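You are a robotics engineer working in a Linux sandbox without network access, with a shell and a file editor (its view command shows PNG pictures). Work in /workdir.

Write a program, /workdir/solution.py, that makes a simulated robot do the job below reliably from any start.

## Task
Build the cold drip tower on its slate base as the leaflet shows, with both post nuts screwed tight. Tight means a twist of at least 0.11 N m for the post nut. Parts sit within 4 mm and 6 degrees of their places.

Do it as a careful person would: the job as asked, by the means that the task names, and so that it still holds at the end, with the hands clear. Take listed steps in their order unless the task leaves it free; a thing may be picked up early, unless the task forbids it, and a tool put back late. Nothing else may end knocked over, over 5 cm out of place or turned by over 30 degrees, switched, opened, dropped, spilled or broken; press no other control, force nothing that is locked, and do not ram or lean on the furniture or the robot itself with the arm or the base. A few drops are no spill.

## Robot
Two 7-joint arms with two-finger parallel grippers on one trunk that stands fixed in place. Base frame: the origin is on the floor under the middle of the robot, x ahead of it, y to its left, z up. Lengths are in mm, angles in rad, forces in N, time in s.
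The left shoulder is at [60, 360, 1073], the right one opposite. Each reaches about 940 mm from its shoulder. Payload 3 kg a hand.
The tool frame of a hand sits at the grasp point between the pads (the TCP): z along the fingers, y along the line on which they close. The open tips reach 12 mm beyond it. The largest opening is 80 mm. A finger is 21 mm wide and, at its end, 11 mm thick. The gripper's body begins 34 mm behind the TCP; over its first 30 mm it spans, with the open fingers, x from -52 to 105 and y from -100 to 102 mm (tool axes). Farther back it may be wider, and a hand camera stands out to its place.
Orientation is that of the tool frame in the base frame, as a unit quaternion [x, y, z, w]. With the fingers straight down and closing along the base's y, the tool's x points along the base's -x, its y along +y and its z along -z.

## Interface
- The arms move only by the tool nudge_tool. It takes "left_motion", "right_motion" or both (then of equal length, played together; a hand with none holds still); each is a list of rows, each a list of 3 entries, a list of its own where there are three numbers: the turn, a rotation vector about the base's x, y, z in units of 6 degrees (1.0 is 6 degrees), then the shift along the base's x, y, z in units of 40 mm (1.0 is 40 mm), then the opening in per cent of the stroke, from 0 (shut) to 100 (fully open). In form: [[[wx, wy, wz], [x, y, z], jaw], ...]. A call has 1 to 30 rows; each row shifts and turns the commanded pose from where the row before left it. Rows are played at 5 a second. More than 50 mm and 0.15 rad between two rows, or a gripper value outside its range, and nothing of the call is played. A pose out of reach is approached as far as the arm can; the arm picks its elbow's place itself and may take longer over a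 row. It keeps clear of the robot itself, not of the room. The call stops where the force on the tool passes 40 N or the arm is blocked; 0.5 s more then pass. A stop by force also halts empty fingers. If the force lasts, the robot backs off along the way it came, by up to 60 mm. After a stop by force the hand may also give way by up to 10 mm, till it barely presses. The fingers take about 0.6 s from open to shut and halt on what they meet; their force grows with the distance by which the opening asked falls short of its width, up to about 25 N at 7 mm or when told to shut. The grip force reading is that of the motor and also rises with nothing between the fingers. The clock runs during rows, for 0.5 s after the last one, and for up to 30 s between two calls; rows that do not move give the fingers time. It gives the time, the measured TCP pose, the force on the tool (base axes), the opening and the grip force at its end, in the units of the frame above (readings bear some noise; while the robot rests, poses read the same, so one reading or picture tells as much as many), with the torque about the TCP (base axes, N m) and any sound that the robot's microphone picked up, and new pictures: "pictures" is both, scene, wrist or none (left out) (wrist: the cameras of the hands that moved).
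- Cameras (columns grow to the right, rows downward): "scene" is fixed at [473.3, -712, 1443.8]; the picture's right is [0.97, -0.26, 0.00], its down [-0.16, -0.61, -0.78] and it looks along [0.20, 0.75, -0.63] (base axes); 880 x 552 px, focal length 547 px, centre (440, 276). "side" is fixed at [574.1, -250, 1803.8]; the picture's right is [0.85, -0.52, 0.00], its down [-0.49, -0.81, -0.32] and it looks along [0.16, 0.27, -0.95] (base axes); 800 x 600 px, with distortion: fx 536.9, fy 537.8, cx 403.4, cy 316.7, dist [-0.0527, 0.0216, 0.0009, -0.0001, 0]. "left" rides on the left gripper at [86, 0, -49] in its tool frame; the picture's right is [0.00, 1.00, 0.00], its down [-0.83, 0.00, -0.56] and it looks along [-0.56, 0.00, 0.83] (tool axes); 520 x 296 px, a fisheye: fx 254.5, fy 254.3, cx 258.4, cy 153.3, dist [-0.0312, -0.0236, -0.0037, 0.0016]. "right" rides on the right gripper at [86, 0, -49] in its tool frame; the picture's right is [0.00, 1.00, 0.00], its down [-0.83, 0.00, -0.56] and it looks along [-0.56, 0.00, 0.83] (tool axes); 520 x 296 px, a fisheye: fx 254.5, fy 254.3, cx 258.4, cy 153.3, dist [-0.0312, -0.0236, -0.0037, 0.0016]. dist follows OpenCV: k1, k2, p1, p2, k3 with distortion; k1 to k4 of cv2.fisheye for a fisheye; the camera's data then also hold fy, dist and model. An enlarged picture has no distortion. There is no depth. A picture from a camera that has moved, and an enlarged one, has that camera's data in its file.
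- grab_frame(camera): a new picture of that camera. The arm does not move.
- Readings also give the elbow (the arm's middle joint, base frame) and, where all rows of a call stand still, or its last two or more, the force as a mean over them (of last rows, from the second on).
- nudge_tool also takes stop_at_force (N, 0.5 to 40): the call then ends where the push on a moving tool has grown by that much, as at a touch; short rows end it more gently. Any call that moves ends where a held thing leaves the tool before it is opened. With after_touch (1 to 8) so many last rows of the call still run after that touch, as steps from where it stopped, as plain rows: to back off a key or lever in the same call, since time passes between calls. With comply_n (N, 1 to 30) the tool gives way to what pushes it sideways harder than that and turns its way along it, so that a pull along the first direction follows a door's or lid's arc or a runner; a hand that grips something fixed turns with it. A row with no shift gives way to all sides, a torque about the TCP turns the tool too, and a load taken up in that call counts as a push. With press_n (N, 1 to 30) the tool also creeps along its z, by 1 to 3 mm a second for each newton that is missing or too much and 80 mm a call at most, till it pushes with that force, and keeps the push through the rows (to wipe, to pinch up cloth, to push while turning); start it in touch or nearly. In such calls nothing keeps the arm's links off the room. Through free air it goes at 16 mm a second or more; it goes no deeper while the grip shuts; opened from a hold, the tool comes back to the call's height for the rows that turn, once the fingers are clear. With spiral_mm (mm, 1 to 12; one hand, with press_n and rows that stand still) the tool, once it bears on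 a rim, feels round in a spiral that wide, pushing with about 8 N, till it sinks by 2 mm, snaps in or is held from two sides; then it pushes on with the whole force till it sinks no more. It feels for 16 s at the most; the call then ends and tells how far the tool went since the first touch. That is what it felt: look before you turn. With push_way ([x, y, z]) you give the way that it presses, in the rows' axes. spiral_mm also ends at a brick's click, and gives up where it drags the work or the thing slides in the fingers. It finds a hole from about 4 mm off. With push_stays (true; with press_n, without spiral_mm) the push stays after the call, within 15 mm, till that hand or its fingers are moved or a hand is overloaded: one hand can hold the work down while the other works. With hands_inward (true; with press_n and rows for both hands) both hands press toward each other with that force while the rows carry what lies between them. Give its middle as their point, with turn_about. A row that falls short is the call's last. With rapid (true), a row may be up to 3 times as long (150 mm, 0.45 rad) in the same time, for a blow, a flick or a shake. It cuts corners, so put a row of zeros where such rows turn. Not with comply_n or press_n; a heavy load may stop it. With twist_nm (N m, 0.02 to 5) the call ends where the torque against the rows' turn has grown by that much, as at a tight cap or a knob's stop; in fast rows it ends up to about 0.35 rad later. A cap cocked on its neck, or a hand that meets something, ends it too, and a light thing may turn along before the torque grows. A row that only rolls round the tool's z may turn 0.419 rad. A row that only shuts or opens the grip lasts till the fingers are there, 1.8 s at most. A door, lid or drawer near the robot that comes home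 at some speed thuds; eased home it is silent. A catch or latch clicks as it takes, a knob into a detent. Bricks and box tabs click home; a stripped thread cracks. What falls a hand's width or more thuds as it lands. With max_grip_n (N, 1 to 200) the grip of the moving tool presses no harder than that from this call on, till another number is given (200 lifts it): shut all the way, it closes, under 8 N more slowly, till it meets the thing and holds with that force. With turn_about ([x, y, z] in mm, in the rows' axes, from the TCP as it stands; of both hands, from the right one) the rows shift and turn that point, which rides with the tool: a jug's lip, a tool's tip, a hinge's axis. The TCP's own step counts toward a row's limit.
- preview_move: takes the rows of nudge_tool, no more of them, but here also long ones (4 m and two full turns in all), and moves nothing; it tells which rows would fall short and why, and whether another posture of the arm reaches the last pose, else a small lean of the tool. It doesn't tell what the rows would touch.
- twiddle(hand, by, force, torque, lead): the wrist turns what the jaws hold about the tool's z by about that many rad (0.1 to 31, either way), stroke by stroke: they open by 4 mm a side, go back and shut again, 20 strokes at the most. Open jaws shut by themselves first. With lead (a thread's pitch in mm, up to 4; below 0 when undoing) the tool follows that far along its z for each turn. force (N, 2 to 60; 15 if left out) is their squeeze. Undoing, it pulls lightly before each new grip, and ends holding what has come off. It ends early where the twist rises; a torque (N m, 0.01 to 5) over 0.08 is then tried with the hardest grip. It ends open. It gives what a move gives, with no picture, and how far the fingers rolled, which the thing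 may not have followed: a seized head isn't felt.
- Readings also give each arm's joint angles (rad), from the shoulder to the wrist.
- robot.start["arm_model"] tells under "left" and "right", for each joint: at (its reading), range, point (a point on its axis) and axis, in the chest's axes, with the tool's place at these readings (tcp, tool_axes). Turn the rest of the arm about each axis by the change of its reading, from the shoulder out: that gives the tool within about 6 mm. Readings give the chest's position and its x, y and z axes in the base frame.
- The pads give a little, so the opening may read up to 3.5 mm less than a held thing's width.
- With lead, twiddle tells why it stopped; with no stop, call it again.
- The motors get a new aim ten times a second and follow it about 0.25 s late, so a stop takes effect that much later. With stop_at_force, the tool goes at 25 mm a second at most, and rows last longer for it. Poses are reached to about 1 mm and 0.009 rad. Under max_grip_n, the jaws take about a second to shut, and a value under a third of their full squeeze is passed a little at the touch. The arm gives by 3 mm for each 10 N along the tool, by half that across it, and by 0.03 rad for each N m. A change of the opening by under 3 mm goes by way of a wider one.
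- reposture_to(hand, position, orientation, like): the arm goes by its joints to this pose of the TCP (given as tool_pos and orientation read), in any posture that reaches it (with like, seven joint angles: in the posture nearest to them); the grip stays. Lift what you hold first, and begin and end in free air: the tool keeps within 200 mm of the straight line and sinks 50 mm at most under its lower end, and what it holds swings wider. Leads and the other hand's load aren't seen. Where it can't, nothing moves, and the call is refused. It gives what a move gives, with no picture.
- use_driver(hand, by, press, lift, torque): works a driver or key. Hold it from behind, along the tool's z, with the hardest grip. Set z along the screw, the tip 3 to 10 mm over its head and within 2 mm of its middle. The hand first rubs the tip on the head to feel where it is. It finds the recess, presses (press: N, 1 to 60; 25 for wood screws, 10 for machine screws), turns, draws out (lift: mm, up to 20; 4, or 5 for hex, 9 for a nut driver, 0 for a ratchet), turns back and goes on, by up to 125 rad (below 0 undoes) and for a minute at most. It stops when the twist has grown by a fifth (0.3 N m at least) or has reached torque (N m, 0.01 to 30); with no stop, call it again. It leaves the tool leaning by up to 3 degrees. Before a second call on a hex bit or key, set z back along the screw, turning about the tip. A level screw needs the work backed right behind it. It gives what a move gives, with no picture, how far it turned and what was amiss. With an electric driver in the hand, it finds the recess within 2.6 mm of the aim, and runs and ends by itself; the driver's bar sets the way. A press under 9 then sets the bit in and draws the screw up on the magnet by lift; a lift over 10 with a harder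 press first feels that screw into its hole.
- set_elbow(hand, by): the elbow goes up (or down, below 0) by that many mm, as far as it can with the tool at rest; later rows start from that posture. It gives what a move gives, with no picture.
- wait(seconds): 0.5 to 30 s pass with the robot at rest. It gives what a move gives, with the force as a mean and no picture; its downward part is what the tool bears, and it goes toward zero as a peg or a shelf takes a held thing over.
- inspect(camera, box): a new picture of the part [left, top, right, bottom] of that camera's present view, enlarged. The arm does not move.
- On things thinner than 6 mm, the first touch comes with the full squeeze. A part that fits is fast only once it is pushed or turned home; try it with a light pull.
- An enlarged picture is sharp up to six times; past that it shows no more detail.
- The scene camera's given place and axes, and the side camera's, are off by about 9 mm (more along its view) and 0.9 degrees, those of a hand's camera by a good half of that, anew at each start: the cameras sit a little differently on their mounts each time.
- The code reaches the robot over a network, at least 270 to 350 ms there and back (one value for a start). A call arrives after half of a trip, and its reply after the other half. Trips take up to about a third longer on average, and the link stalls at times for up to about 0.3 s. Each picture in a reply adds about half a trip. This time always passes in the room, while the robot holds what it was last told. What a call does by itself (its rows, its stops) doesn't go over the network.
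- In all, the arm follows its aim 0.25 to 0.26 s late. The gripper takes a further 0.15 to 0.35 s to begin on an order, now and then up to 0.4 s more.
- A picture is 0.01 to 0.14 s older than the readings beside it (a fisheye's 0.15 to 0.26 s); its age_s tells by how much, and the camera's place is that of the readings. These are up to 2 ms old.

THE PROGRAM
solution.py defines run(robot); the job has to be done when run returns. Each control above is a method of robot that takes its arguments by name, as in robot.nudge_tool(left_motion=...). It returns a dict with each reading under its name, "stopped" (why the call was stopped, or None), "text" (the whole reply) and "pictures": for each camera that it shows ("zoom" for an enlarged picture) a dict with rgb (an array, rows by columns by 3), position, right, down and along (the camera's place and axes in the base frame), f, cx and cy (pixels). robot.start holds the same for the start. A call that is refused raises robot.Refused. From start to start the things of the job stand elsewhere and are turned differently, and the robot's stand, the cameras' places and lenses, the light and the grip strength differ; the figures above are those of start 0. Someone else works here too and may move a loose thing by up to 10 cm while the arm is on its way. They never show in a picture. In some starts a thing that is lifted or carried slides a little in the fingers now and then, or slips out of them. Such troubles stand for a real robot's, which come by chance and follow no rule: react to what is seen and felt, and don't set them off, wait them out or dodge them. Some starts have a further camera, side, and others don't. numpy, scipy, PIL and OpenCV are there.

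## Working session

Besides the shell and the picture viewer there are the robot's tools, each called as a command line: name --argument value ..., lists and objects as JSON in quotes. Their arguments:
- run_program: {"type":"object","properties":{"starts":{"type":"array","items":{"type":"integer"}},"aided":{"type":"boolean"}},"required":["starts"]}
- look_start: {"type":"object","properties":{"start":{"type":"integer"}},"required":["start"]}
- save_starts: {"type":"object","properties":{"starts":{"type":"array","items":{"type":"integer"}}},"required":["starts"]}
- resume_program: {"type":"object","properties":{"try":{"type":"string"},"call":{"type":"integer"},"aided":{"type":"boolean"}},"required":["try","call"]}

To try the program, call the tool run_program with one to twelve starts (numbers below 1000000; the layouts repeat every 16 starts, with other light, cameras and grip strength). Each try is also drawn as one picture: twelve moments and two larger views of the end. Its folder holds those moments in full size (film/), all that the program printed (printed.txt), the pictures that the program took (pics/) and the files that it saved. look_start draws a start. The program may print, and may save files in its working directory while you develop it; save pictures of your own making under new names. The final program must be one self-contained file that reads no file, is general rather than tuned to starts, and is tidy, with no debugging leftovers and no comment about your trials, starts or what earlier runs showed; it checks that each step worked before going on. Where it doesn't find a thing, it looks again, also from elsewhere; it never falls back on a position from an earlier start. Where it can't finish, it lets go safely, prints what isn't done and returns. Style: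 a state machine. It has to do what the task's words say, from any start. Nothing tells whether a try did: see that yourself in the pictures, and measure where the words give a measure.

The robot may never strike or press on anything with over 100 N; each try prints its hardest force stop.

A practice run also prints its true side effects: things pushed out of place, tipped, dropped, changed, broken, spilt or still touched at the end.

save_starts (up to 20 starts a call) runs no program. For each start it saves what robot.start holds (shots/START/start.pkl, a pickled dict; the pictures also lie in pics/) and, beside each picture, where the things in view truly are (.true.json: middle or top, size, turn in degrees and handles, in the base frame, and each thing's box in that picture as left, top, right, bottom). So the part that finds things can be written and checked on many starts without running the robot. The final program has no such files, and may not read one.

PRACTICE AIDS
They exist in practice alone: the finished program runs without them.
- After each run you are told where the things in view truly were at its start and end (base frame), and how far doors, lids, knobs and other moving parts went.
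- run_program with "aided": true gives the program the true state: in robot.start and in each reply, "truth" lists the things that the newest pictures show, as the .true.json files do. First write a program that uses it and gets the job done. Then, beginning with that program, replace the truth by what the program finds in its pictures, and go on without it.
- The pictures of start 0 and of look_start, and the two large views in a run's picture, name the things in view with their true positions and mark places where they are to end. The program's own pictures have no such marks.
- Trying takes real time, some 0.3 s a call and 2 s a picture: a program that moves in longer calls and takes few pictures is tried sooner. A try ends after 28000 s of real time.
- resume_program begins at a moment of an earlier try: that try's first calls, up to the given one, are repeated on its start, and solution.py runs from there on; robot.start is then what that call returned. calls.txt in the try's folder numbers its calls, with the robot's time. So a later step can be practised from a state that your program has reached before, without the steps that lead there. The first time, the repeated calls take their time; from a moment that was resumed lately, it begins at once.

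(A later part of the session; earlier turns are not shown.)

View /workdir/dev/m.png

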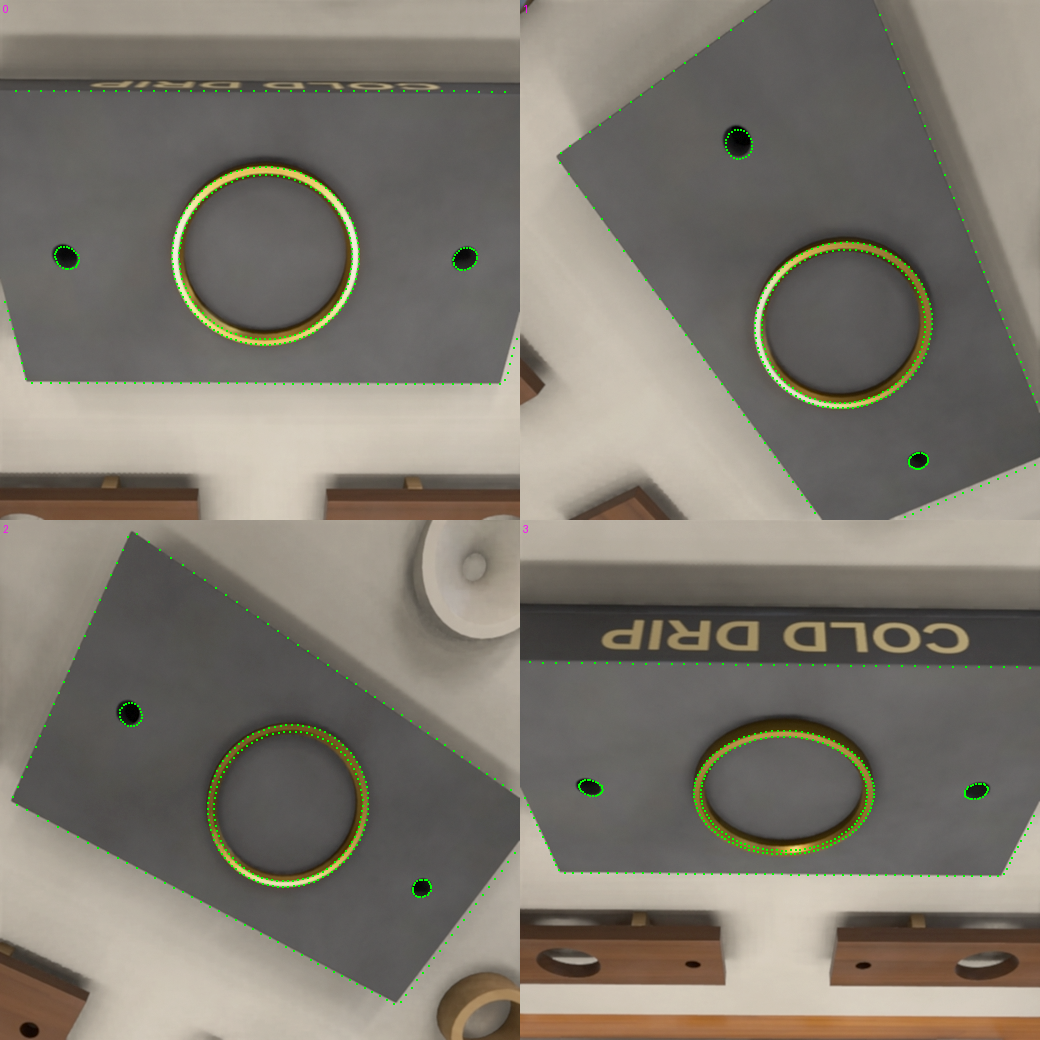

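```bash
cd /workdir; ls -la . src dev runs; wc -l src/* dev/*.py
```

```text
.:
total 44
drwxr-xr-x  8 agent agent 4096 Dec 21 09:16 .
drwxr-xr-x 22 root  root  4096 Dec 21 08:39 ..
drwxr-xr-x  2 agent agent 4096 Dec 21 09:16 dev
drwxr-xr-x  2 agent agent 4096 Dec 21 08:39 pics
drwxr-xr-x 10 agent agent 4096 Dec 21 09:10 runs
drwxr-xr-x 18 agent agent 4096 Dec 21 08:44 shots
-rw-r--r--  1 agent agent 4912 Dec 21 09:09 solution.py
drwxr-xr-x  2 agent agent 4096 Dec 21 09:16 src
drwxr-xr-x  3 agent agent 4096 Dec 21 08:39 start0

dev:
total 11548
drwxr-xr-x 2 agent agent    4096 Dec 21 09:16 .
drwxr-xr-x 8 agent agent    4096 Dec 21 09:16 ..
-rw-r--r-- 1 agent agent    1828 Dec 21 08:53 cal.py
-rw-r--r-- 1 agent agent     545 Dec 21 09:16 cal2.py
-rw-r--r-- 1 agent agent    1087 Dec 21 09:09 e1.py
-rw-r--r-- 1 agent agent    1037 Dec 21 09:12 hand.py
-rw-r--r-- 1 agent agent    3825 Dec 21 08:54 lib0.py
-rw-r--r-- 1 agent agent 1088593 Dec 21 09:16 m.png
-rw-r--r-- 1 agent agent     984 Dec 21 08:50 mont.py
-rw-r--r-- 1 agent agent    1087 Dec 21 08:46 ov.py
-rw-r--r-- 1 agent agent 2670922 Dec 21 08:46 ov0.png
-rw-r--r-- 1 agent agent 2632635 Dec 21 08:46 ov1.png
-rw-r--r-- 1 agent agent 2575714 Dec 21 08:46 ov2.png
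-rw-r--r-- 1 agent agent 2794472 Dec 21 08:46 ov3.png
-rw-r--r-- 1 agent agent    2096 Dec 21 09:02 shelf.py
-rw-r--r-- 1 agent agent    1328 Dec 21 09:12 side.py
-rw-r--r-- 1 agent agent    1246 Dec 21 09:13 sw.py
-rw-r--r-- 1 agent agent     829 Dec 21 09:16 vis.py

runs:
total 40
drwxr-xr-x 10 agent agent 4096 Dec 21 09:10 .
drwxr-xr-x  8 agent agent 4096 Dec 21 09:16 ..
drwxr-xr-x  4 agent agent 4096 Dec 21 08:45 002_start0
drwxr-xr-x  4 agent agent 4096 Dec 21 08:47 003_start10
drwxr-xr-x  4 agent agent 4096 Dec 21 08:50 004_start0
drwxr-xr-x  4 agent agent 4096 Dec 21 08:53 005_start0
drwxr-xr-x  4 agent agent 4096 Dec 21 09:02 006_start0
drwxr-xr-x  4 agent agent 4096 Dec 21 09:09 007_start3
drwxr-xr-x  4 agent agent 4096 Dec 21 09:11 008_start19
drwxr-xr-x  4 agent agent 4096 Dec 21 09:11 008_start3

src:
total 36
drwxr-xr-x 2 agent agent  4096 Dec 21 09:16 .
drwxr-xr-x 8 agent agent  4096 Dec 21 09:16 ..
-rw-r--r-- 1 agent agent  2678 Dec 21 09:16 10_head.py
-rw-r--r-- 1 agent agent  6417 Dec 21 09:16 20_shapes.py
-rw-r--r-- 1 agent agent  2544 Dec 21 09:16 30_parts.py
-rw-r--r-- 1 agent agent 10767 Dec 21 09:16 40_vision.py
   98 src/10_head.py
  138 src/20_shapes.py
   50 src/30_parts.py
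  216 src/40_vision.py
   36 dev/cal.py
   10 dev/cal2.py
   19 dev/e1.py
   15 dev/hand.py
   66 dev/lib0.py
   15 dev/mont.py
   19 dev/ov.py
   29 dev/shelf.py
   22 dev/side.py
   19 dev/sw.py
   15 dev/vis.py
  767 total
```

```bash
cd /workdir; cat src/10_head.py src/20_shapes.py src/30_parts.py
```

```text
"""Builds the cold drip tower of the leaflet with two arms and their hand cameras.

The parts are found by fitting their outlines to enlarged pictures of the hand cameras. Each is
then fetched along a path that is checked against a model of the room, measured once more in the
fingers, lowered into its seat by feel, and checked by its height and by a picture.
Lengths are in mm, angles in rad, forces in N; poses are 4 x 4 matrices in the base frame.
"""
import itertools
from dataclasses import dataclass, field

import cv2
import numpy as np
from scipy.optimize import least_squares
from scipy.spatial.transform import Rotation

# ------------------------------------------------------------------------------------- geometry

UP = np.array([0.0, 0.0, 1.0])
DOWNWARD = np.diag([-1.0, 1.0, -1.0])
DEG = np.pi / 180


def norm(v):
    return np.linalg.norm(v, axis=-1)


def unit(v):
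    return v / (norm(v)[..., None] + 1e-12)


def dot(a, b):
    return np.sum(a * b, axis=-1)


def across(v, axis):
    """The part of v that is square to a unit axis."""
    return v - dot(v, axis)[..., None] * axis


def wrap(angle):
    return (angle + np.pi) % (2 * np.pi) - np.pi


def turn(vector):
    return Rotation.from_rotvec(vector).as_matrix()


def turn_vector(rotation):
    return Rotation.from_matrix(rotation).as_rotvec()


def turn_between(a, b):
    """The least rotation that takes the unit vector a to b."""
    axis = np.cross(a, b)
    return turn(unit(axis) * np.arctan2(norm(axis), dot(a, b))[..., None])


def frame(position=(0, 0, 0), rotation=np.eye(3)):
    position, rotation = np.asarray(position, float), np.asarray(rotation, float)
    pose = np.zeros(np.broadcast_shapes(position.shape[:-1], rotation.shape[:-2]) + (4, 4))
    pose[..., :3, :3], pose[..., :3, 3], pose[..., 3, 3] = rotation, position, 1
    return pose


def inverse(pose):
    return np.linalg.inv(pose)


def apply(pose, points):
    """Points (n, 3) under one pose, or under each of many."""
    return points @ np.swapaxes(pose[..., :3, :3], -1, -2) + pose[..., None, :3, 3]


def spot(pose, height=0.0):
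    """The point at that height on the z axis of a pose."""
    return pose[..., :3, 3] + height * pose[..., :3, 2]


def shifted(pose, shift):
    return frame(spot(pose) + shift, pose[..., :3, :3])


def lean(pose):
    return np.arccos(np.clip(pose[..., 2, 2], -1, 1))


def heading(pose):
    return np.arctan2(pose[..., 1, 0], pose[..., 0, 0])


def grid(*axes):
    return np.array(list(itertools.product(*axes)), float)


def steps(reach, step):
    """Evenly spaced values from -reach to reach."""
    n = int(np.ceil(reach / step))
    return np.arange(-n, n + 1) * step


# --------------------------------------------------------------------------------------- shapes

class Turned:
    """A solid of revolution about z, given by its outline as (radius, height) corners."""

    CELL = 0.25

    def __init__(self, outline, clear=False, unseen=()):
        self.outline = np.array(outline, float)
        self.radius, self.height = self.outline.max(axis=0)
        self.clear = clear
        self.rims = np.array([c for c in outline if c[0] > 0 and c not in unseen], float)
        sides = [(a, b) for a, b in zip(outline, outline[1:])
                 if b[1] - a[1] > 2 * abs(b[0] - a[0]) and min(a[0], b[0]) > 0]
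        self.sides = np.array(sides, float).reshape(-1, 2, 2)
        size = (int(self.height / self.CELL) + 3, int(self.radius / self.CELL) + 3)
        self.solid = np.zeros(size, np.uint8)
        corners = np.round((self.outline / self.CELL + [-0.5, 0.5]) * 16).astype(np.int32)
        cv2.fillPoly(self.solid, [corners], 1, shift=4)
        axis_side = cv2.copyMakeBorder(self.solid, 0, 0, 2, 0, cv2.BORDER_REPLICATE)
        self.solid = cv2.erode(axis_side, np.ones((3, 3)))[:, 2:].astype(bool)
        self.solid[[0, -1]] = self.solid[:, -1] = False
        self.drums = self._drums()

    def _drums(self):
        """A stack of cylinders (radius, bottom, top) that holds the solid."""
        drums = []
        for a, b in zip(self.outline, self.outline[1:]):
            radius = max(a[0], b[0])
            if b[1] <= a[1]:
                continue
            if drums and abs(drums[-1][0] - radius) < 1 and drums[-1][2] == a[1]:
                drums[-1] = (max(radius, drums[-1][0]), drums[-1][1], b[1])
            else:
                drums.append((radius, a[1], b[1]))
        return drums

    def holds(self, points):
        radius = np.hypot(points[..., 0], points[..., 1]) / self.CELL
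        row = np.clip(points[..., 2] / self.CELL + 1, 0, self.solid.shape[0] - 1)
        return self.solid[row.astype(int), np.minimum(radius, self.solid.shape[1] - 1).astype(int)]

    def distance(self, points):
        radius, least = np.hypot(points[..., 0], points[..., 1]), np.inf
        for r, bottom, top in self.drums:
            out, over = radius - r, np.abs(points[..., 2] - (bottom + top) / 2) - (top - bottom) / 2
            gap = np.hypot(np.maximum(out, 0), np.maximum(over, 0))
            least = np.minimum(least, gap + np.minimum(np.maximum(out, over), 0))
        return least

    def edges(self, eye, spacing):
        """Points and directions of the rims, and of the sides as they stand out against an eye."""
        lines = [circle(0, 0, z, r, spacing) for r, z in self.rims]
        away = np.hypot(eye[0], eye[1])
        for (r0, z0), (r1, z1) in self.sides:
            if away > 1.2 * max(r0, r1):
                for sign in (-1, 1):
                    angle = np.arctan2(eye[1], eye[0]) + sign * np.arccos(r0 / away)
                    way = np.array([np.cos(angle), np.sin(angle), 0])
                    lines.append(segment(way * r0 + UP * z0, way * r1 + UP * z1, spacing))
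        return tuple(np.concatenate(part) for part in zip(*lines))

    def balls(self):
        """Spheres (x, y, z, radius) that stand for the solid while it is carried."""
        balls = []
        for r, bottom, top in self.drums:
            size = min(r, 8.0) if r > 14 else r
            inset = min(0.7 * size, (top - bottom) / 2)
            count = 1 if size == r else 12
            for z in np.linspace(bottom + inset, top - inset, int((top - bottom) / 12) + 1):
                for angle in np.arange(count) * 2 * np.pi / count:
                    balls.append([(r - size) * np.cos(angle), (r - size) * np.sin(angle), z, size])
        return np.array(balls)


class Slab:
    """A block, long along x, with round holes (x, radius) and raised rims (radius, height)."""

    clear = False

    def __init__(self, length, width, height, holes, rims=()):
        self.half = np.array([length, width, height]) / 2
        self.height, self.radius = height, np.hypot(length, width) / 2
        self.holes, self.rims = holes, rims

    def distance(self, points):
        out = np.abs(points - UP * self.half[2]) - self.half
        return norm(np.maximum(out, 0)) + np.minimum(out.max(axis=-1), 0)

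    def holds(self, points):
        inside = self.distance(points) < -0.25
        for x, r in self.holes:
            inside &= np.hypot(points[..., 0] - x, points[..., 1]) > r + 0.25
        return inside

    def edges(self, eye, spacing):
        corners = self.half * [[1, 1, 2], [1, -1, 2], [-1, -1, 2], [-1, 1, 2]]
        lines = [segment(a * level, b * level, 2 * spacing)
                 for a, b in zip(corners, np.roll(corners, 1, axis=0))
                 for level in ([1, 1, 1], [1, 1, 0])[:1 if self.rims else 2]]
        lines += [circle(x, 0, self.height, r, spacing / 2) for x, r in self.holes]
        lines += [circle(0, 0, z, r, spacing) for r, z in self.rims]
        return tuple(np.concatenate(part) for part in zip(*lines))

    def balls(self):
        x, y, z = self.half
        return grid(np.linspace(5 - x, x - 5, 15), [5 - y, 0, y - 5], [z], [z + 1])


def circle(x, y, z, radius, spacing):
    count = max(8, int(2 * np.pi * radius / spacing))
    angle = np.arange(count) * 2 * np.pi / count
    way = np.stack([np.cos(angle), np.sin(angle), 0 * angle], axis=1)
    return np.array([x, y, z]) + radius * way, np.cross(UP, way)


def segment(a, b, spacing):
    count = max(1, int(norm(b - a) / spacing))
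    share = (np.arange(count)[:, None] + 0.5) / count
    return a + share * (b - a), np.tile(unit(b - a), (count, 1))


def in_the_way(shape, points, eye):
    """Whether the shape, in its own frame, lies between each of the points and the eye."""
    way = unit(eye - points)
    middle = UP * shape.height / 2
    reach = np.hypot(shape.radius, shape.height / 2)
    nearest = dot(middle - points, way)
    half = np.sqrt(np.maximum(reach ** 2 - dot(points - middle, points - middle) + nearest ** 2, 0))
    start, end = np.maximum(nearest - half, 0.4), np.minimum(nearest + half, norm(eye - points))
    some = end > start
    share = np.linspace(0, 1, 44) ** 1.7
    along = start[some, None] + share * (end - start)[some, None]
    hidden = np.zeros(len(points), bool)
    hidden[some] = shape.holds(points[some, None] + along[..., None] * way[some, None]).any(axis=1)
    return hidden


# ---------------------------------------------------------------------------------------- parts

POST_X = 73.0
SHAPES = {
    "base": Slab(200, 110, 30, [(-POST_X, 4.3), (POST_X, 4.3)], [(33.5, 35), (31, 35)]),
    "shelf": Slab(184, 56, 10, [(-POST_X, 4.3), (POST_X, 4.3), (0, 19)]),
    "dark post": Turned([(0, 0), (2.3, 0), (3.8, 3), (3.8, 23), (11, 23), (11, 143), (3.8, 143),
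                         (3.8, 163), (2.3, 166), (0, 166)], unseen=[(3.8, 3), (3.8, 163)]),
    "pale post": Turned([(0, 0), (11, 0), (11, 120), (4, 120), (4, 140.5), (3, 142), (0, 142)],
                        unseen=[(4, 140.5)]),
    "carafe": Turned([(0, 0), (29, 0), (29, 78), (26.5, 78), (26.5, 3), (0, 3)], clear=True),
    "funnel": Turned([(5, 0), (23.7, 0), (25.7, 2), (25.7, 7), (29, 7), (29, 17), (24, 17), (5, 2)]),
    "glass": Turned([(0, 0), (6, 0), (18, 10), (18, 20), (25, 20), (25, 70), (22.5, 70), (22.5, 23),
                     (0, 23)], clear=True, unseen=[(6, 0), (18, 10), (18, 20)]),
    "basket": Turned([(0, 0), (19.7, 0), (21.7, 2), (21.7, 38), (26, 38), (26, 48), (19, 48), (19, 20),
                      (0, 20)], unseen=[(19, 20), (19.7, 0), (21.7, 38)]),
    "spreader": Turned([(0, 0), (16, 0), (18, 2), (18, 7), (26, 7), (26, 10), (7, 10), (7, 22), (0, 22)]),
    "nut": Turned([(0, 0), (10, 0), (10, 6), (13.3, 6), (13.3, 16), (10.5, 20), (0, 20)]),
    "tank": Turned([(0, 0), (6, 0), (18.5, 10), (18.5, 20), (29, 20), (29, 90), (26.5, 90), (26.5, 24),
                    (0, 24)], clear=True, unseen=[(6, 0), (18.5, 10), (18.5, 20)]),
    "lid": Turned([(3.5, 0), (23.7, 0), (25.7, 2), (25.7, 7), (29, 7), (29, 18), (7, 18), (3.5, 13)]),
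    "needle": Turned([(0, 0), (0.8, 0), (2.8, 6), (2.8, 88), (8.7, 88), (8.7, 101), (8, 102), (0, 102)],
                     unseen=[(0.8, 0), (2.8, 6), (8.7, 101)]),
    "ring": Turned([(19, 0), (24, 0), (24, 19), (19, 19)]),
    "post stand": Turned([(4.5, 0), (13, 0), (13, 22), (4.5, 22)]),
    "needle stand": Turned([(3.5, 0), (11, 0), (11, 45), (3.5, 45)]),
}


@dataclass(eq=False)
class Thing:
    kind: str
    pose: np.ndarray

    @property
    def shape(self):
        return SHAPES[self.kind]

    @property
    def middle(self):
        return spot(self.pose, self.shape.height / 2)

    def distance(self, points):
        return self.shape.distance((points - spot(self.pose)) @ self.pose[:3, :3])

    def hides(self, points, eye):
        local = apply(inverse(self.pose), np.vstack([points, eye]))
        return in_the_way(self.shape, local[:-1], local[-1])
```

```bash
cd /workdir; cat src/40_vision.py dev/lib0.py dev/vis.py dev/mont.py
```

```text
# --------------------------------------------------------------------------------------- vision

class View:
    """An enlarged picture of a hand camera, with the pose of the hand that took it."""

    DIRECTIONS = 8

    def __init__(self, picture, mount, tool, gap):
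        self.rgb = picture["rgb"]
        self.size = np.array(self.rgb.shape[1::-1])
        self.focal = picture["f"]
        self.centre = np.array([picture["cx"], picture["cy"]]) - 0.5
        self.stated = camera_pose(picture)
        self.mount, self.tool, self.gap = mount, tool, gap
        self.tone = cv2.GaussianBlur(np.sqrt(self.rgb.astype(np.float32) + 6) * 16, (0, 0), 0.9)
        self._responses = {}

    @property
    def camera(self):
        return self.stated @ self.mount

    def project(self, points, camera=None):
        camera = self.camera if camera is None else camera
        local = (points - spot(camera)) @ camera[:3, :3]
        return self.focal * local[..., :2] / np.maximum(local[..., 2:], 1.0) + self.centre

    def scale(self, point):
        """Pixels to the mm at a point."""
        return self.focal / max(20.0, (point - spot(self.camera)) @ self.camera[:3, 2])

    def inside(self, pixels, border=3):
        return np.all((pixels > border) & (pixels < self.size - 1 - border), axis=-1)

    def behind_hand(self, points):
        """Whether the hand's own body or fingers hide each of the points."""
        local = apply(inverse(self.tool), np.vstack([points, spot(self.camera)]))
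        eye, way = local[-1], local[:-1] - local[-1]
        way = np.where(np.abs(way) < 1e-6, 1e-6, way)
        hidden, g = np.zeros(len(points), bool), self.gap / 2
        boxes = [((-32, -104, -120), (22, 104, -36))]
        for s in (-1, 1):
            boxes += [((-11.5, s * (g - 0.5), -12), (11.5, s * (g + 16), 13.5)),
                      ((-13, s * (g + 5), -40), (13, s * (g + 27), -8))]
        for a, b in boxes:
            near, far = (np.array(a) - eye) / way, (np.array(b) - eye) / way
            enter, leave = np.minimum(near, far).max(axis=1), np.maximum(near, far).min(axis=1)
            hidden |= (enter < leave) & (enter < 1) & (leave > 0)
        return hidden

    def sample(self, image, pixels):
        flat = pixels.reshape(-1, pixels.shape[-2], 2).astype(np.float32)
        values = cv2.remap(image, flat[..., 0], flat[..., 1], cv2.INTER_LINEAR,
                           borderMode=cv2.BORDER_REPLICATE)
        return values.reshape(pixels.shape[:-1] + image.shape[2:])

    def _slopes(self):
        if "slopes" not in self._responses:
            dx = cv2.Sobel(self.tone, cv2.CV_32F, 1, 0, scale=1 / 8)
            dy = cv2.Sobel(self.tone, cv2.CV_32F, 0, 1, scale=1 / 8)
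            tensor = [cv2.GaussianBlur(np.mean(a * b, axis=2), (0, 0), 0.8)
                      for a, b in ((dx, dx), (dx, dy), (dy, dy))]
            grain = np.percentile(np.sqrt(tensor[0] + tensor[2]), 30)
            self._responses["slopes"] = tensor, max(0.35, 2.5 * grain)
        return self._responses["slopes"]

    @property
    def faint(self):
        """The least slope of tone that counts as an edge in this picture."""
        return self._slopes()[1]

    def response(self, slack):
        """For each direction, how surely an edge that faces that way lies within slack pixels."""
        slack = int(round(slack))
        if slack not in self._responses:
            (xx, xy, yy), faint = self._slopes()
            strength = np.sqrt(np.hypot(xx - yy, 2 * xy))
            facing = 0.5 * np.arctan2(2 * xy, xx - yy)
            crest = strength / (cv2.dilate(strength, np.ones((3, 3))) + 1e-6)
            sure = strength ** 2 / (strength ** 2 + faint ** 2) * crest
            disc = cv2.getStructuringElement(cv2.MORPH_ELLIPSE, (2 * slack + 1,) * 2)
            layers = []
            for k in range(self.DIRECTIONS):
                fit = np.maximum(np.cos(2 * (facing - k * np.pi / self.DIRECTIONS)), 0) ** 2
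                layer = cv2.dilate(sure * np.minimum(1.3 * fit, 1).astype(np.float32), disc)
                layer = cv2.GaussianBlur(layer, (0, 0), 0.5 + 0.4 * slack)
                layers.append((255 * layer).astype(np.uint8))
            self._responses[slack] = np.stack(layers)
        return self._responses[slack]


def camera_pose(picture):
    axes = np.array([picture["right"], picture["down"], picture["along"]], float).T
    return frame(picture["position"], Rotation.from_matrix(axes).as_matrix())


def outline(view, thing, others=(), pixels_apart=4.0):
    """The edges of a thing that a view shows: points in its own frame, pixels and their normals."""
    eye = spot(view.camera)
    own_eye = apply(inverse(thing.pose), eye[None])[0]
    points, ways = thing.shape.edges(own_eye, pixels_apart / view.scale(thing.middle))
    world = apply(thing.pose, points)
    keep = view.inside(view.project(world)) & ((world - eye) @ view.camera[:3, 2] > 15)
    keep[keep] = ~view.behind_hand(world[keep])
    if not thing.shape.clear:
        keep[keep] = ~in_the_way(thing.shape, points[keep], own_eye)
    for other in others:
        if other is not thing and not other.shape.clear and keep.any():
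            keep[keep] = ~other.hides(world[keep], eye)
    pixels = view.project(world[keep])
    along = unit(view.project(world[keep] + 0.1 * ways[keep] @ thing.pose[:3, :3].T) - pixels)
    return points[keep], pixels, along[:, ::-1] * [1, -1]


def edge_scores(view, thing, poses, slack, others=(), pixels_apart=6.0):
    """The summed edge response of a thing at each of some nearby poses, and the count of points."""
    points, _, normals = outline(view, thing, others, pixels_apart)
    if not len(points):
        return np.zeros(len(poses)), 0
    facing = np.arctan2(normals[:, 1], normals[:, 0]) / np.pi * view.DIRECTIONS
    pixels = view.project(apply(poses, points)) + 0.5
    pixels = np.clip(pixels, 0, view.size - 1).astype(int)
    layers = view.response(slack * view.scale(thing.middle))
    values = layers[np.round(facing).astype(int) % view.DIRECTIONS, pixels[..., 1], pixels[..., 0]]
    return values.sum(axis=1) / 255, len(points)


def find_edges(view, pixels, normals, reach):
    """How far along each normal the likeliest edge lies, and how sure it is."""
    along = steps(reach + 2, 0.5)
    sideways = normals[:, None, ::-1] * [1, -1]
    line = pixels[:, None] + along[:, None] * normals[:, None]
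    tone = sum(view.sample(view.tone, line + s * sideways) for s in (-1.2, 0, 1.2)) / 3
    slope = np.sqrt(np.mean((tone[:, 4:] - tone[:, :-4]) ** 2, axis=2)) / 2
    along, mid = along[3:-3], slope[:, 1:-1]
    crest = (mid >= slope[:, :-2]) & (mid > slope[:, 2:])
    worth = crest * np.sqrt(mid) * np.exp(-0.5 * (along / (0.7 * reach)) ** 2)
    rows, best = np.arange(len(pixels)), worth.argmax(axis=1)
    before, top, after = (slope[rows, best + k] for k in range(3))
    between = np.clip(0.25 * (before - after) / np.minimum(before - 2 * top + after, -1e-6), -0.3, 0.3)
    return along[best] + between, crest[rows, best] * top ** 2 / (top ** 2 + view.faint ** 2)


def fit_edges(views, model, spread, reaches, others=()):
    """Adjusts parameters until outlines lie on the pictures' edges.

    model(parameters) gives a thing and a camera pose for each view; spread says how far from zero
    each parameter is expected to be. Returns the parameters and the share of the outline found.
    """
    values, share = np.zeros(len(spread)), 0.0
    for reach in reaches:
        matches = []
        for k, (view, (thing, camera)) in enumerate(zip(views, model(values))):
            as_seen = Thing(thing.kind, view.camera @ inverse(camera) @ thing.pose)
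            points, pixels, normals = outline(view, as_seen, others)
            if len(points) > 8:
                window = max(1.5, reach * view.scale(as_seen.middle))
                offsets, sure = find_edges(view, pixels, normals, window)
                matches.append((k, points, pixels + offsets[:, None] * normals, normals, sure, window))
        if not matches:
            return values, 0.0

        def misses(values):
            state = model(values)
            return [dot(views[k].project(apply(state[k][0].pose, points), state[k][1]) - found, normals)
                    for k, points, found, normals, _, _ in matches]

        for _ in range(3):
            weights = [np.sqrt(m[4] / (1 + (miss / max(0.6, 0.3 * m[5])) ** 2)) / 3
                       for m, miss in zip(matches, misses(values))]

            def cost(values):
                return np.concatenate([w * miss for w, miss in zip(weights, misses(values))]
                                      + [values / spread])

            now = cost(values)
            slope = np.stack([(cost(values + d) - now) / d.sum() for d in np.diag(spread) * 1e-3], axis=1)
            values = values - np.linalg.lstsq(slope, now, rcond=None)[0]
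        share = np.mean(np.concatenate([m[4] * (np.abs(miss) < 1.3)
                                        for m, miss in zip(matches, misses(values))]))
    return values, share


def nudged(pose, pivot, axes, change):
    """A pose after a shift and a turn about a pivot, both given along axes; also for many."""
    rotation = turn(change[..., 3:] @ axes.T)
    position = pivot + change[..., :3] @ axes.T + rotation @ (spot(pose) - pivot)
    return frame(position, rotation @ pose[:3, :3])


def locate(views, thing, search, spread, others=(), pivot=None, axes=np.eye(3), step=1.0):
    """Finds a thing near its pose: first over a grid of changes, then by fitting its edges.

    search and spread give, for three shifts and three turns, how far to look and how far the fit
    may stray. Returns the thing as found and the share of its outline that was seen.
    """
    pivot = thing.middle if pivot is None else pivot
    others = [other for other in others if other is not thing]
    lever = max(thing.shape.radius, thing.shape.height / 1.5)
    changes = grid(*[steps(reach, step if k < 3 else step / lever) for k, reach in enumerate(search)])
    poses = nudged(thing.pose, pivot, axes, changes)
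    scores = sum(edge_scores(view, thing, poses, 0.4 * step, others, 9.0)[0] for view in views)
    best = np.argmax(scores * (1 - 0.04 * norm(changes / (np.array(search) + 1e-6)) ** 2))
    start, pivot = poses[best], pivot + axes @ changes[best, :3]
    free = np.flatnonzero(spread)

    def model(values):
        change = np.zeros(6)
        change[free] = values
        moved = Thing(thing.kind, nudged(start, pivot, axes, change))
        return [(moved, view.camera) for view in views]

    values, share = fit_edges(views, model, np.array(spread, float)[free],
                              (1.2 * step, 0.7 * step, 0.5, 0.4), others)
    return model(values)[0][0], share
import numpy as np, cv2, pickle, time
from PIL import Image
from scipy.spatial.transform import Rotation as Rot
DOWN=np.diag([-1.,1.,-1.])
def Rz(d): return Rot.from_euler('z',d,degrees=True).as_matrix()
def Ry(d): return Rot.from_euler('y',d,degrees=True).as_matrix()
def Rx(d): return Rot.from_euler('x',d,degrees=True).as_matrix()
def ori(yaw=0,tilt=0,roll=0): return Rz(yaw)@Ry(tilt)@Rx(roll)@DOWN
class Bot:
    def __init__(s,robot):
        s.r=robot; s.last=robot.start; s.jaw={h:min(100,robot.start[h+'_finger_gap']/0.8) for h in('left','right')}; s.log=[]; s.cmd={h:(s.pos(h),s.R(h)) for h in('left','right')}; s.truth={}; s.see(robot.start)
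    def see(s,r):
        if r.get('truth'): s.things=r['truth']
    def pos(s,h): return np.array(s.last[h+'_tool_pos'])
    def R(s,h): return Rot.from_quat(s.last[h+'_orientation']).as_matrix()
    def call(s,name,**k):
        r=getattr(s.r,name)(**k)
        if 'left_tool_pos' in r: s.last=r
        s.see(r)
        return r
    def go(s,h,p=None,R=None,jaw=None,step=45,hold=0,**k):
        p0,R0=s.cmd[h]
        p=p0 if p is None else np.array(p,float); R=R0 if R is None else R
        if jaw is not None: s.jaw[h]=jaw
        w=Rot.from_matrix(R@R0.T).as_rotvec(); d=p-p0
        n=int(max(1,np.ceil(np.linalg.norm(d)/step),np.ceil(np.linalg.norm(w)/0.14)))
        rows=[[list(np.degrees(w)/6/n),list(d/40/n),s.jaw[h]]]*n+[[[0,0,0],[0,0,0],s.jaw[h]]]*hold
        while rows:
            r=s.call('nudge_tool',**{h+'_motion':rows[:30]},**k); rows=rows[30:]
        e=Rot.from_matrix(s.R(h)@R.T).as_rotvec()
        s.cmd[h]=(p,R) if not r['stopped'] and np.linalg.norm(s.pos(h)-p)<4 and np.linalg.norm(e)<0.03 else (s.pos(h),s.R(h))
        print(h[0],'go',np.round(p,1),'err',np.round(s.pos(h)-p,1),np.round(np.degrees(e),2),'F',r[h+'_wrist_force'],'gap',r[h+'_finger_gap'],r['stopped'],'t',r['clock'])
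        return r
    def keep(s,tag,r):
        for c,P in r['pictures'].items():
            s.log.append(dict(tag=tag,cam=c,P=P,st={k:v for k,v in s.last.items() if k!='pictures'}))
    def snap(s,cam,tag=''):
        r=s.call('grab_frame',camera=cam); s.keep(tag,r); return r['pictures'][cam]
    def zoom(s,cam,box,tag=''):
        r=s.call('inspect',camera=cam,box=[int(b) for b in box]); s.keep(tag+'@'+cam,r); return r['pictures']['zoom']
    def save(s): pickle.dump(s.log,open('log.pkl','wb'))
def axes(P): return np.array([P['right'],P['down'],P['along']],float)
def project(P,X):
    c=(np.asarray(X,float)-P['position'])@axes(P).T
    if P.get('model')=='fisheye':
        r=np.hypot(c[...,0],c[...,1])+1e-9; t=np.arctan2(r,c[...,2]); k=P['dist']
        d=t*(1+k[0]*t**2+k[1]*t**4+k[2]*t**6+k[3]*t**8)/r
        return np.stack([P['f']*d*c[...,0]+P['cx'],P['fy']*d*c[...,1]+P['cy']],-1)
    x,y=c[...,0]/c[...,2],c[...,1]/c[...,2]
    if P.get('model')=='radial':
        k=P['dist']; r2=x*x+y*y; g=1+k[0]*r2+k[1]*r2**2+k[4]*r2**3
        x,y=x*g+2*k[2]*x*y+k[3]*(r2+2*x*x),y*g+k[2]*(r2+2*y*y)+2*k[3]*x*y
    return np.stack([P['f']*x+P['cx'],P.get('fy',P['f'])*y+P['cy']],-1)
CAM=np.array([86.,0,-49]); CAMAX=np.array([[0,1,0],[-0.829,0,-0.559],[-0.559,0,0.829]])
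def handcam(b,h):
    P=dict(b.r.start['pictures'][h]); R=b.R(h); P['position']=b.pos(h)+R@CAM
    P['right'],P['down'],P['along']=(R@CAMAX.T).T
    return P
def zoom_on(b,cam,c,half,tag=''):
    P=handcam(b,cam) if cam in('left','right') else b.r.start['pictures'][cam]
    pts=np.array(c)+np.array([[i,j,k] for i in(-1,1) for j in(-1,1) for k in(-1,1)])*half
    q=project(P,pts); lo=q.min(0); hi=q.max(0); H,W=P['rgb'].shape[:2]
    return b.zoom(cam,[max(0,lo[0]),max(0,lo[1]),min(W,hi[0]),min(H,hi[1])],tag)
def look_pose(target,dist,yaw,tilt,off=12):
    R=ori(yaw,tilt); d=R@Rot.from_euler('y',off,degrees=True).apply(CAMAX[2])
    return np.array(target)-d*dist-R@CAM,R
import glob,pickle,sys,time
for f in sorted(glob.glob('/workdir/src/*.py')): exec(compile(open(f).read(),f,'exec'))
sys.path.insert(0,'/workdir/dev')
from mont import mont
np.set_printoptions(precision=2,suppress=True,linewidth=170)
def mkview(l,mount=None):
    h=l['tag'].split('@')[1]; st=l['st']
    tool=frame(st[h+'_tool_pos'],Rotation.from_quat(st[h+'_orientation']).as_matrix())
    return View(l['P'],np.eye(4) if mount is None else mount,tool,st[h+'_finger_gap'])
def draw(view,things,others=(),z=1,gamma=0.8,apart=5):
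    im=cv2.resize((255*(view.rgb/255.)**gamma).astype(np.uint8),None,fx=z,fy=z,interpolation=cv2.INTER_CUBIC)
    for t in things:
        for u in outline(view,t,others,apart)[1]:
            u=np.round((u+0.5)*z-0.5).astype(int); im[u[1]:u[1]+(1 if z>1 else 2),u[0]:u[0]+2]=(0,255,0)
    return im
import sys,pickle,numpy as np
from PIL import Image, ImageDraw
def mont(ims,out,cols=3,labels=None,size=None):
    ims=[Image.fromarray(i) if isinstance(i,np.ndarray) else i for i in ims]
    if size: ims=[i.resize((size,int(i.height*size/i.width)),Image.LANCZOS) for i in ims]
    w=max(i.width for i in ims);h=max(i.height for i in ims)
    W=Image.new('RGB',(w*min(cols,len(ims)),h*((len(ims)+cols-1)//cols)))
    for k,i in enumerate(ims):
        W.paste(i,((k%cols)*w,(k//cols)*h))
        ImageDraw.Draw(W).text(((k%cols)*w+3,(k//cols)*h+3),str(labels[k]) if labels else str(k),fill=(255,0,255))
    W.save(out)
if __name__=='__main__':
    L=pickle.load(open(sys.argv[1],'rb'))
    idx=[int(x) for x in sys.argv[2].split(',')] if len(sys.argv)>2 and sys.argv[2]!='all' else range(len(L))
    mont([L[i]['P']['rgb'] for i in idx],'/workdir/dev/m.png',int(sys.argv[3]) if len(sys.argv)>3 else 3,[f"{i} {L[i]['tag']}" for i in idx],int(sys.argv[4]) if len(sys.argv)>4 else None)
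```

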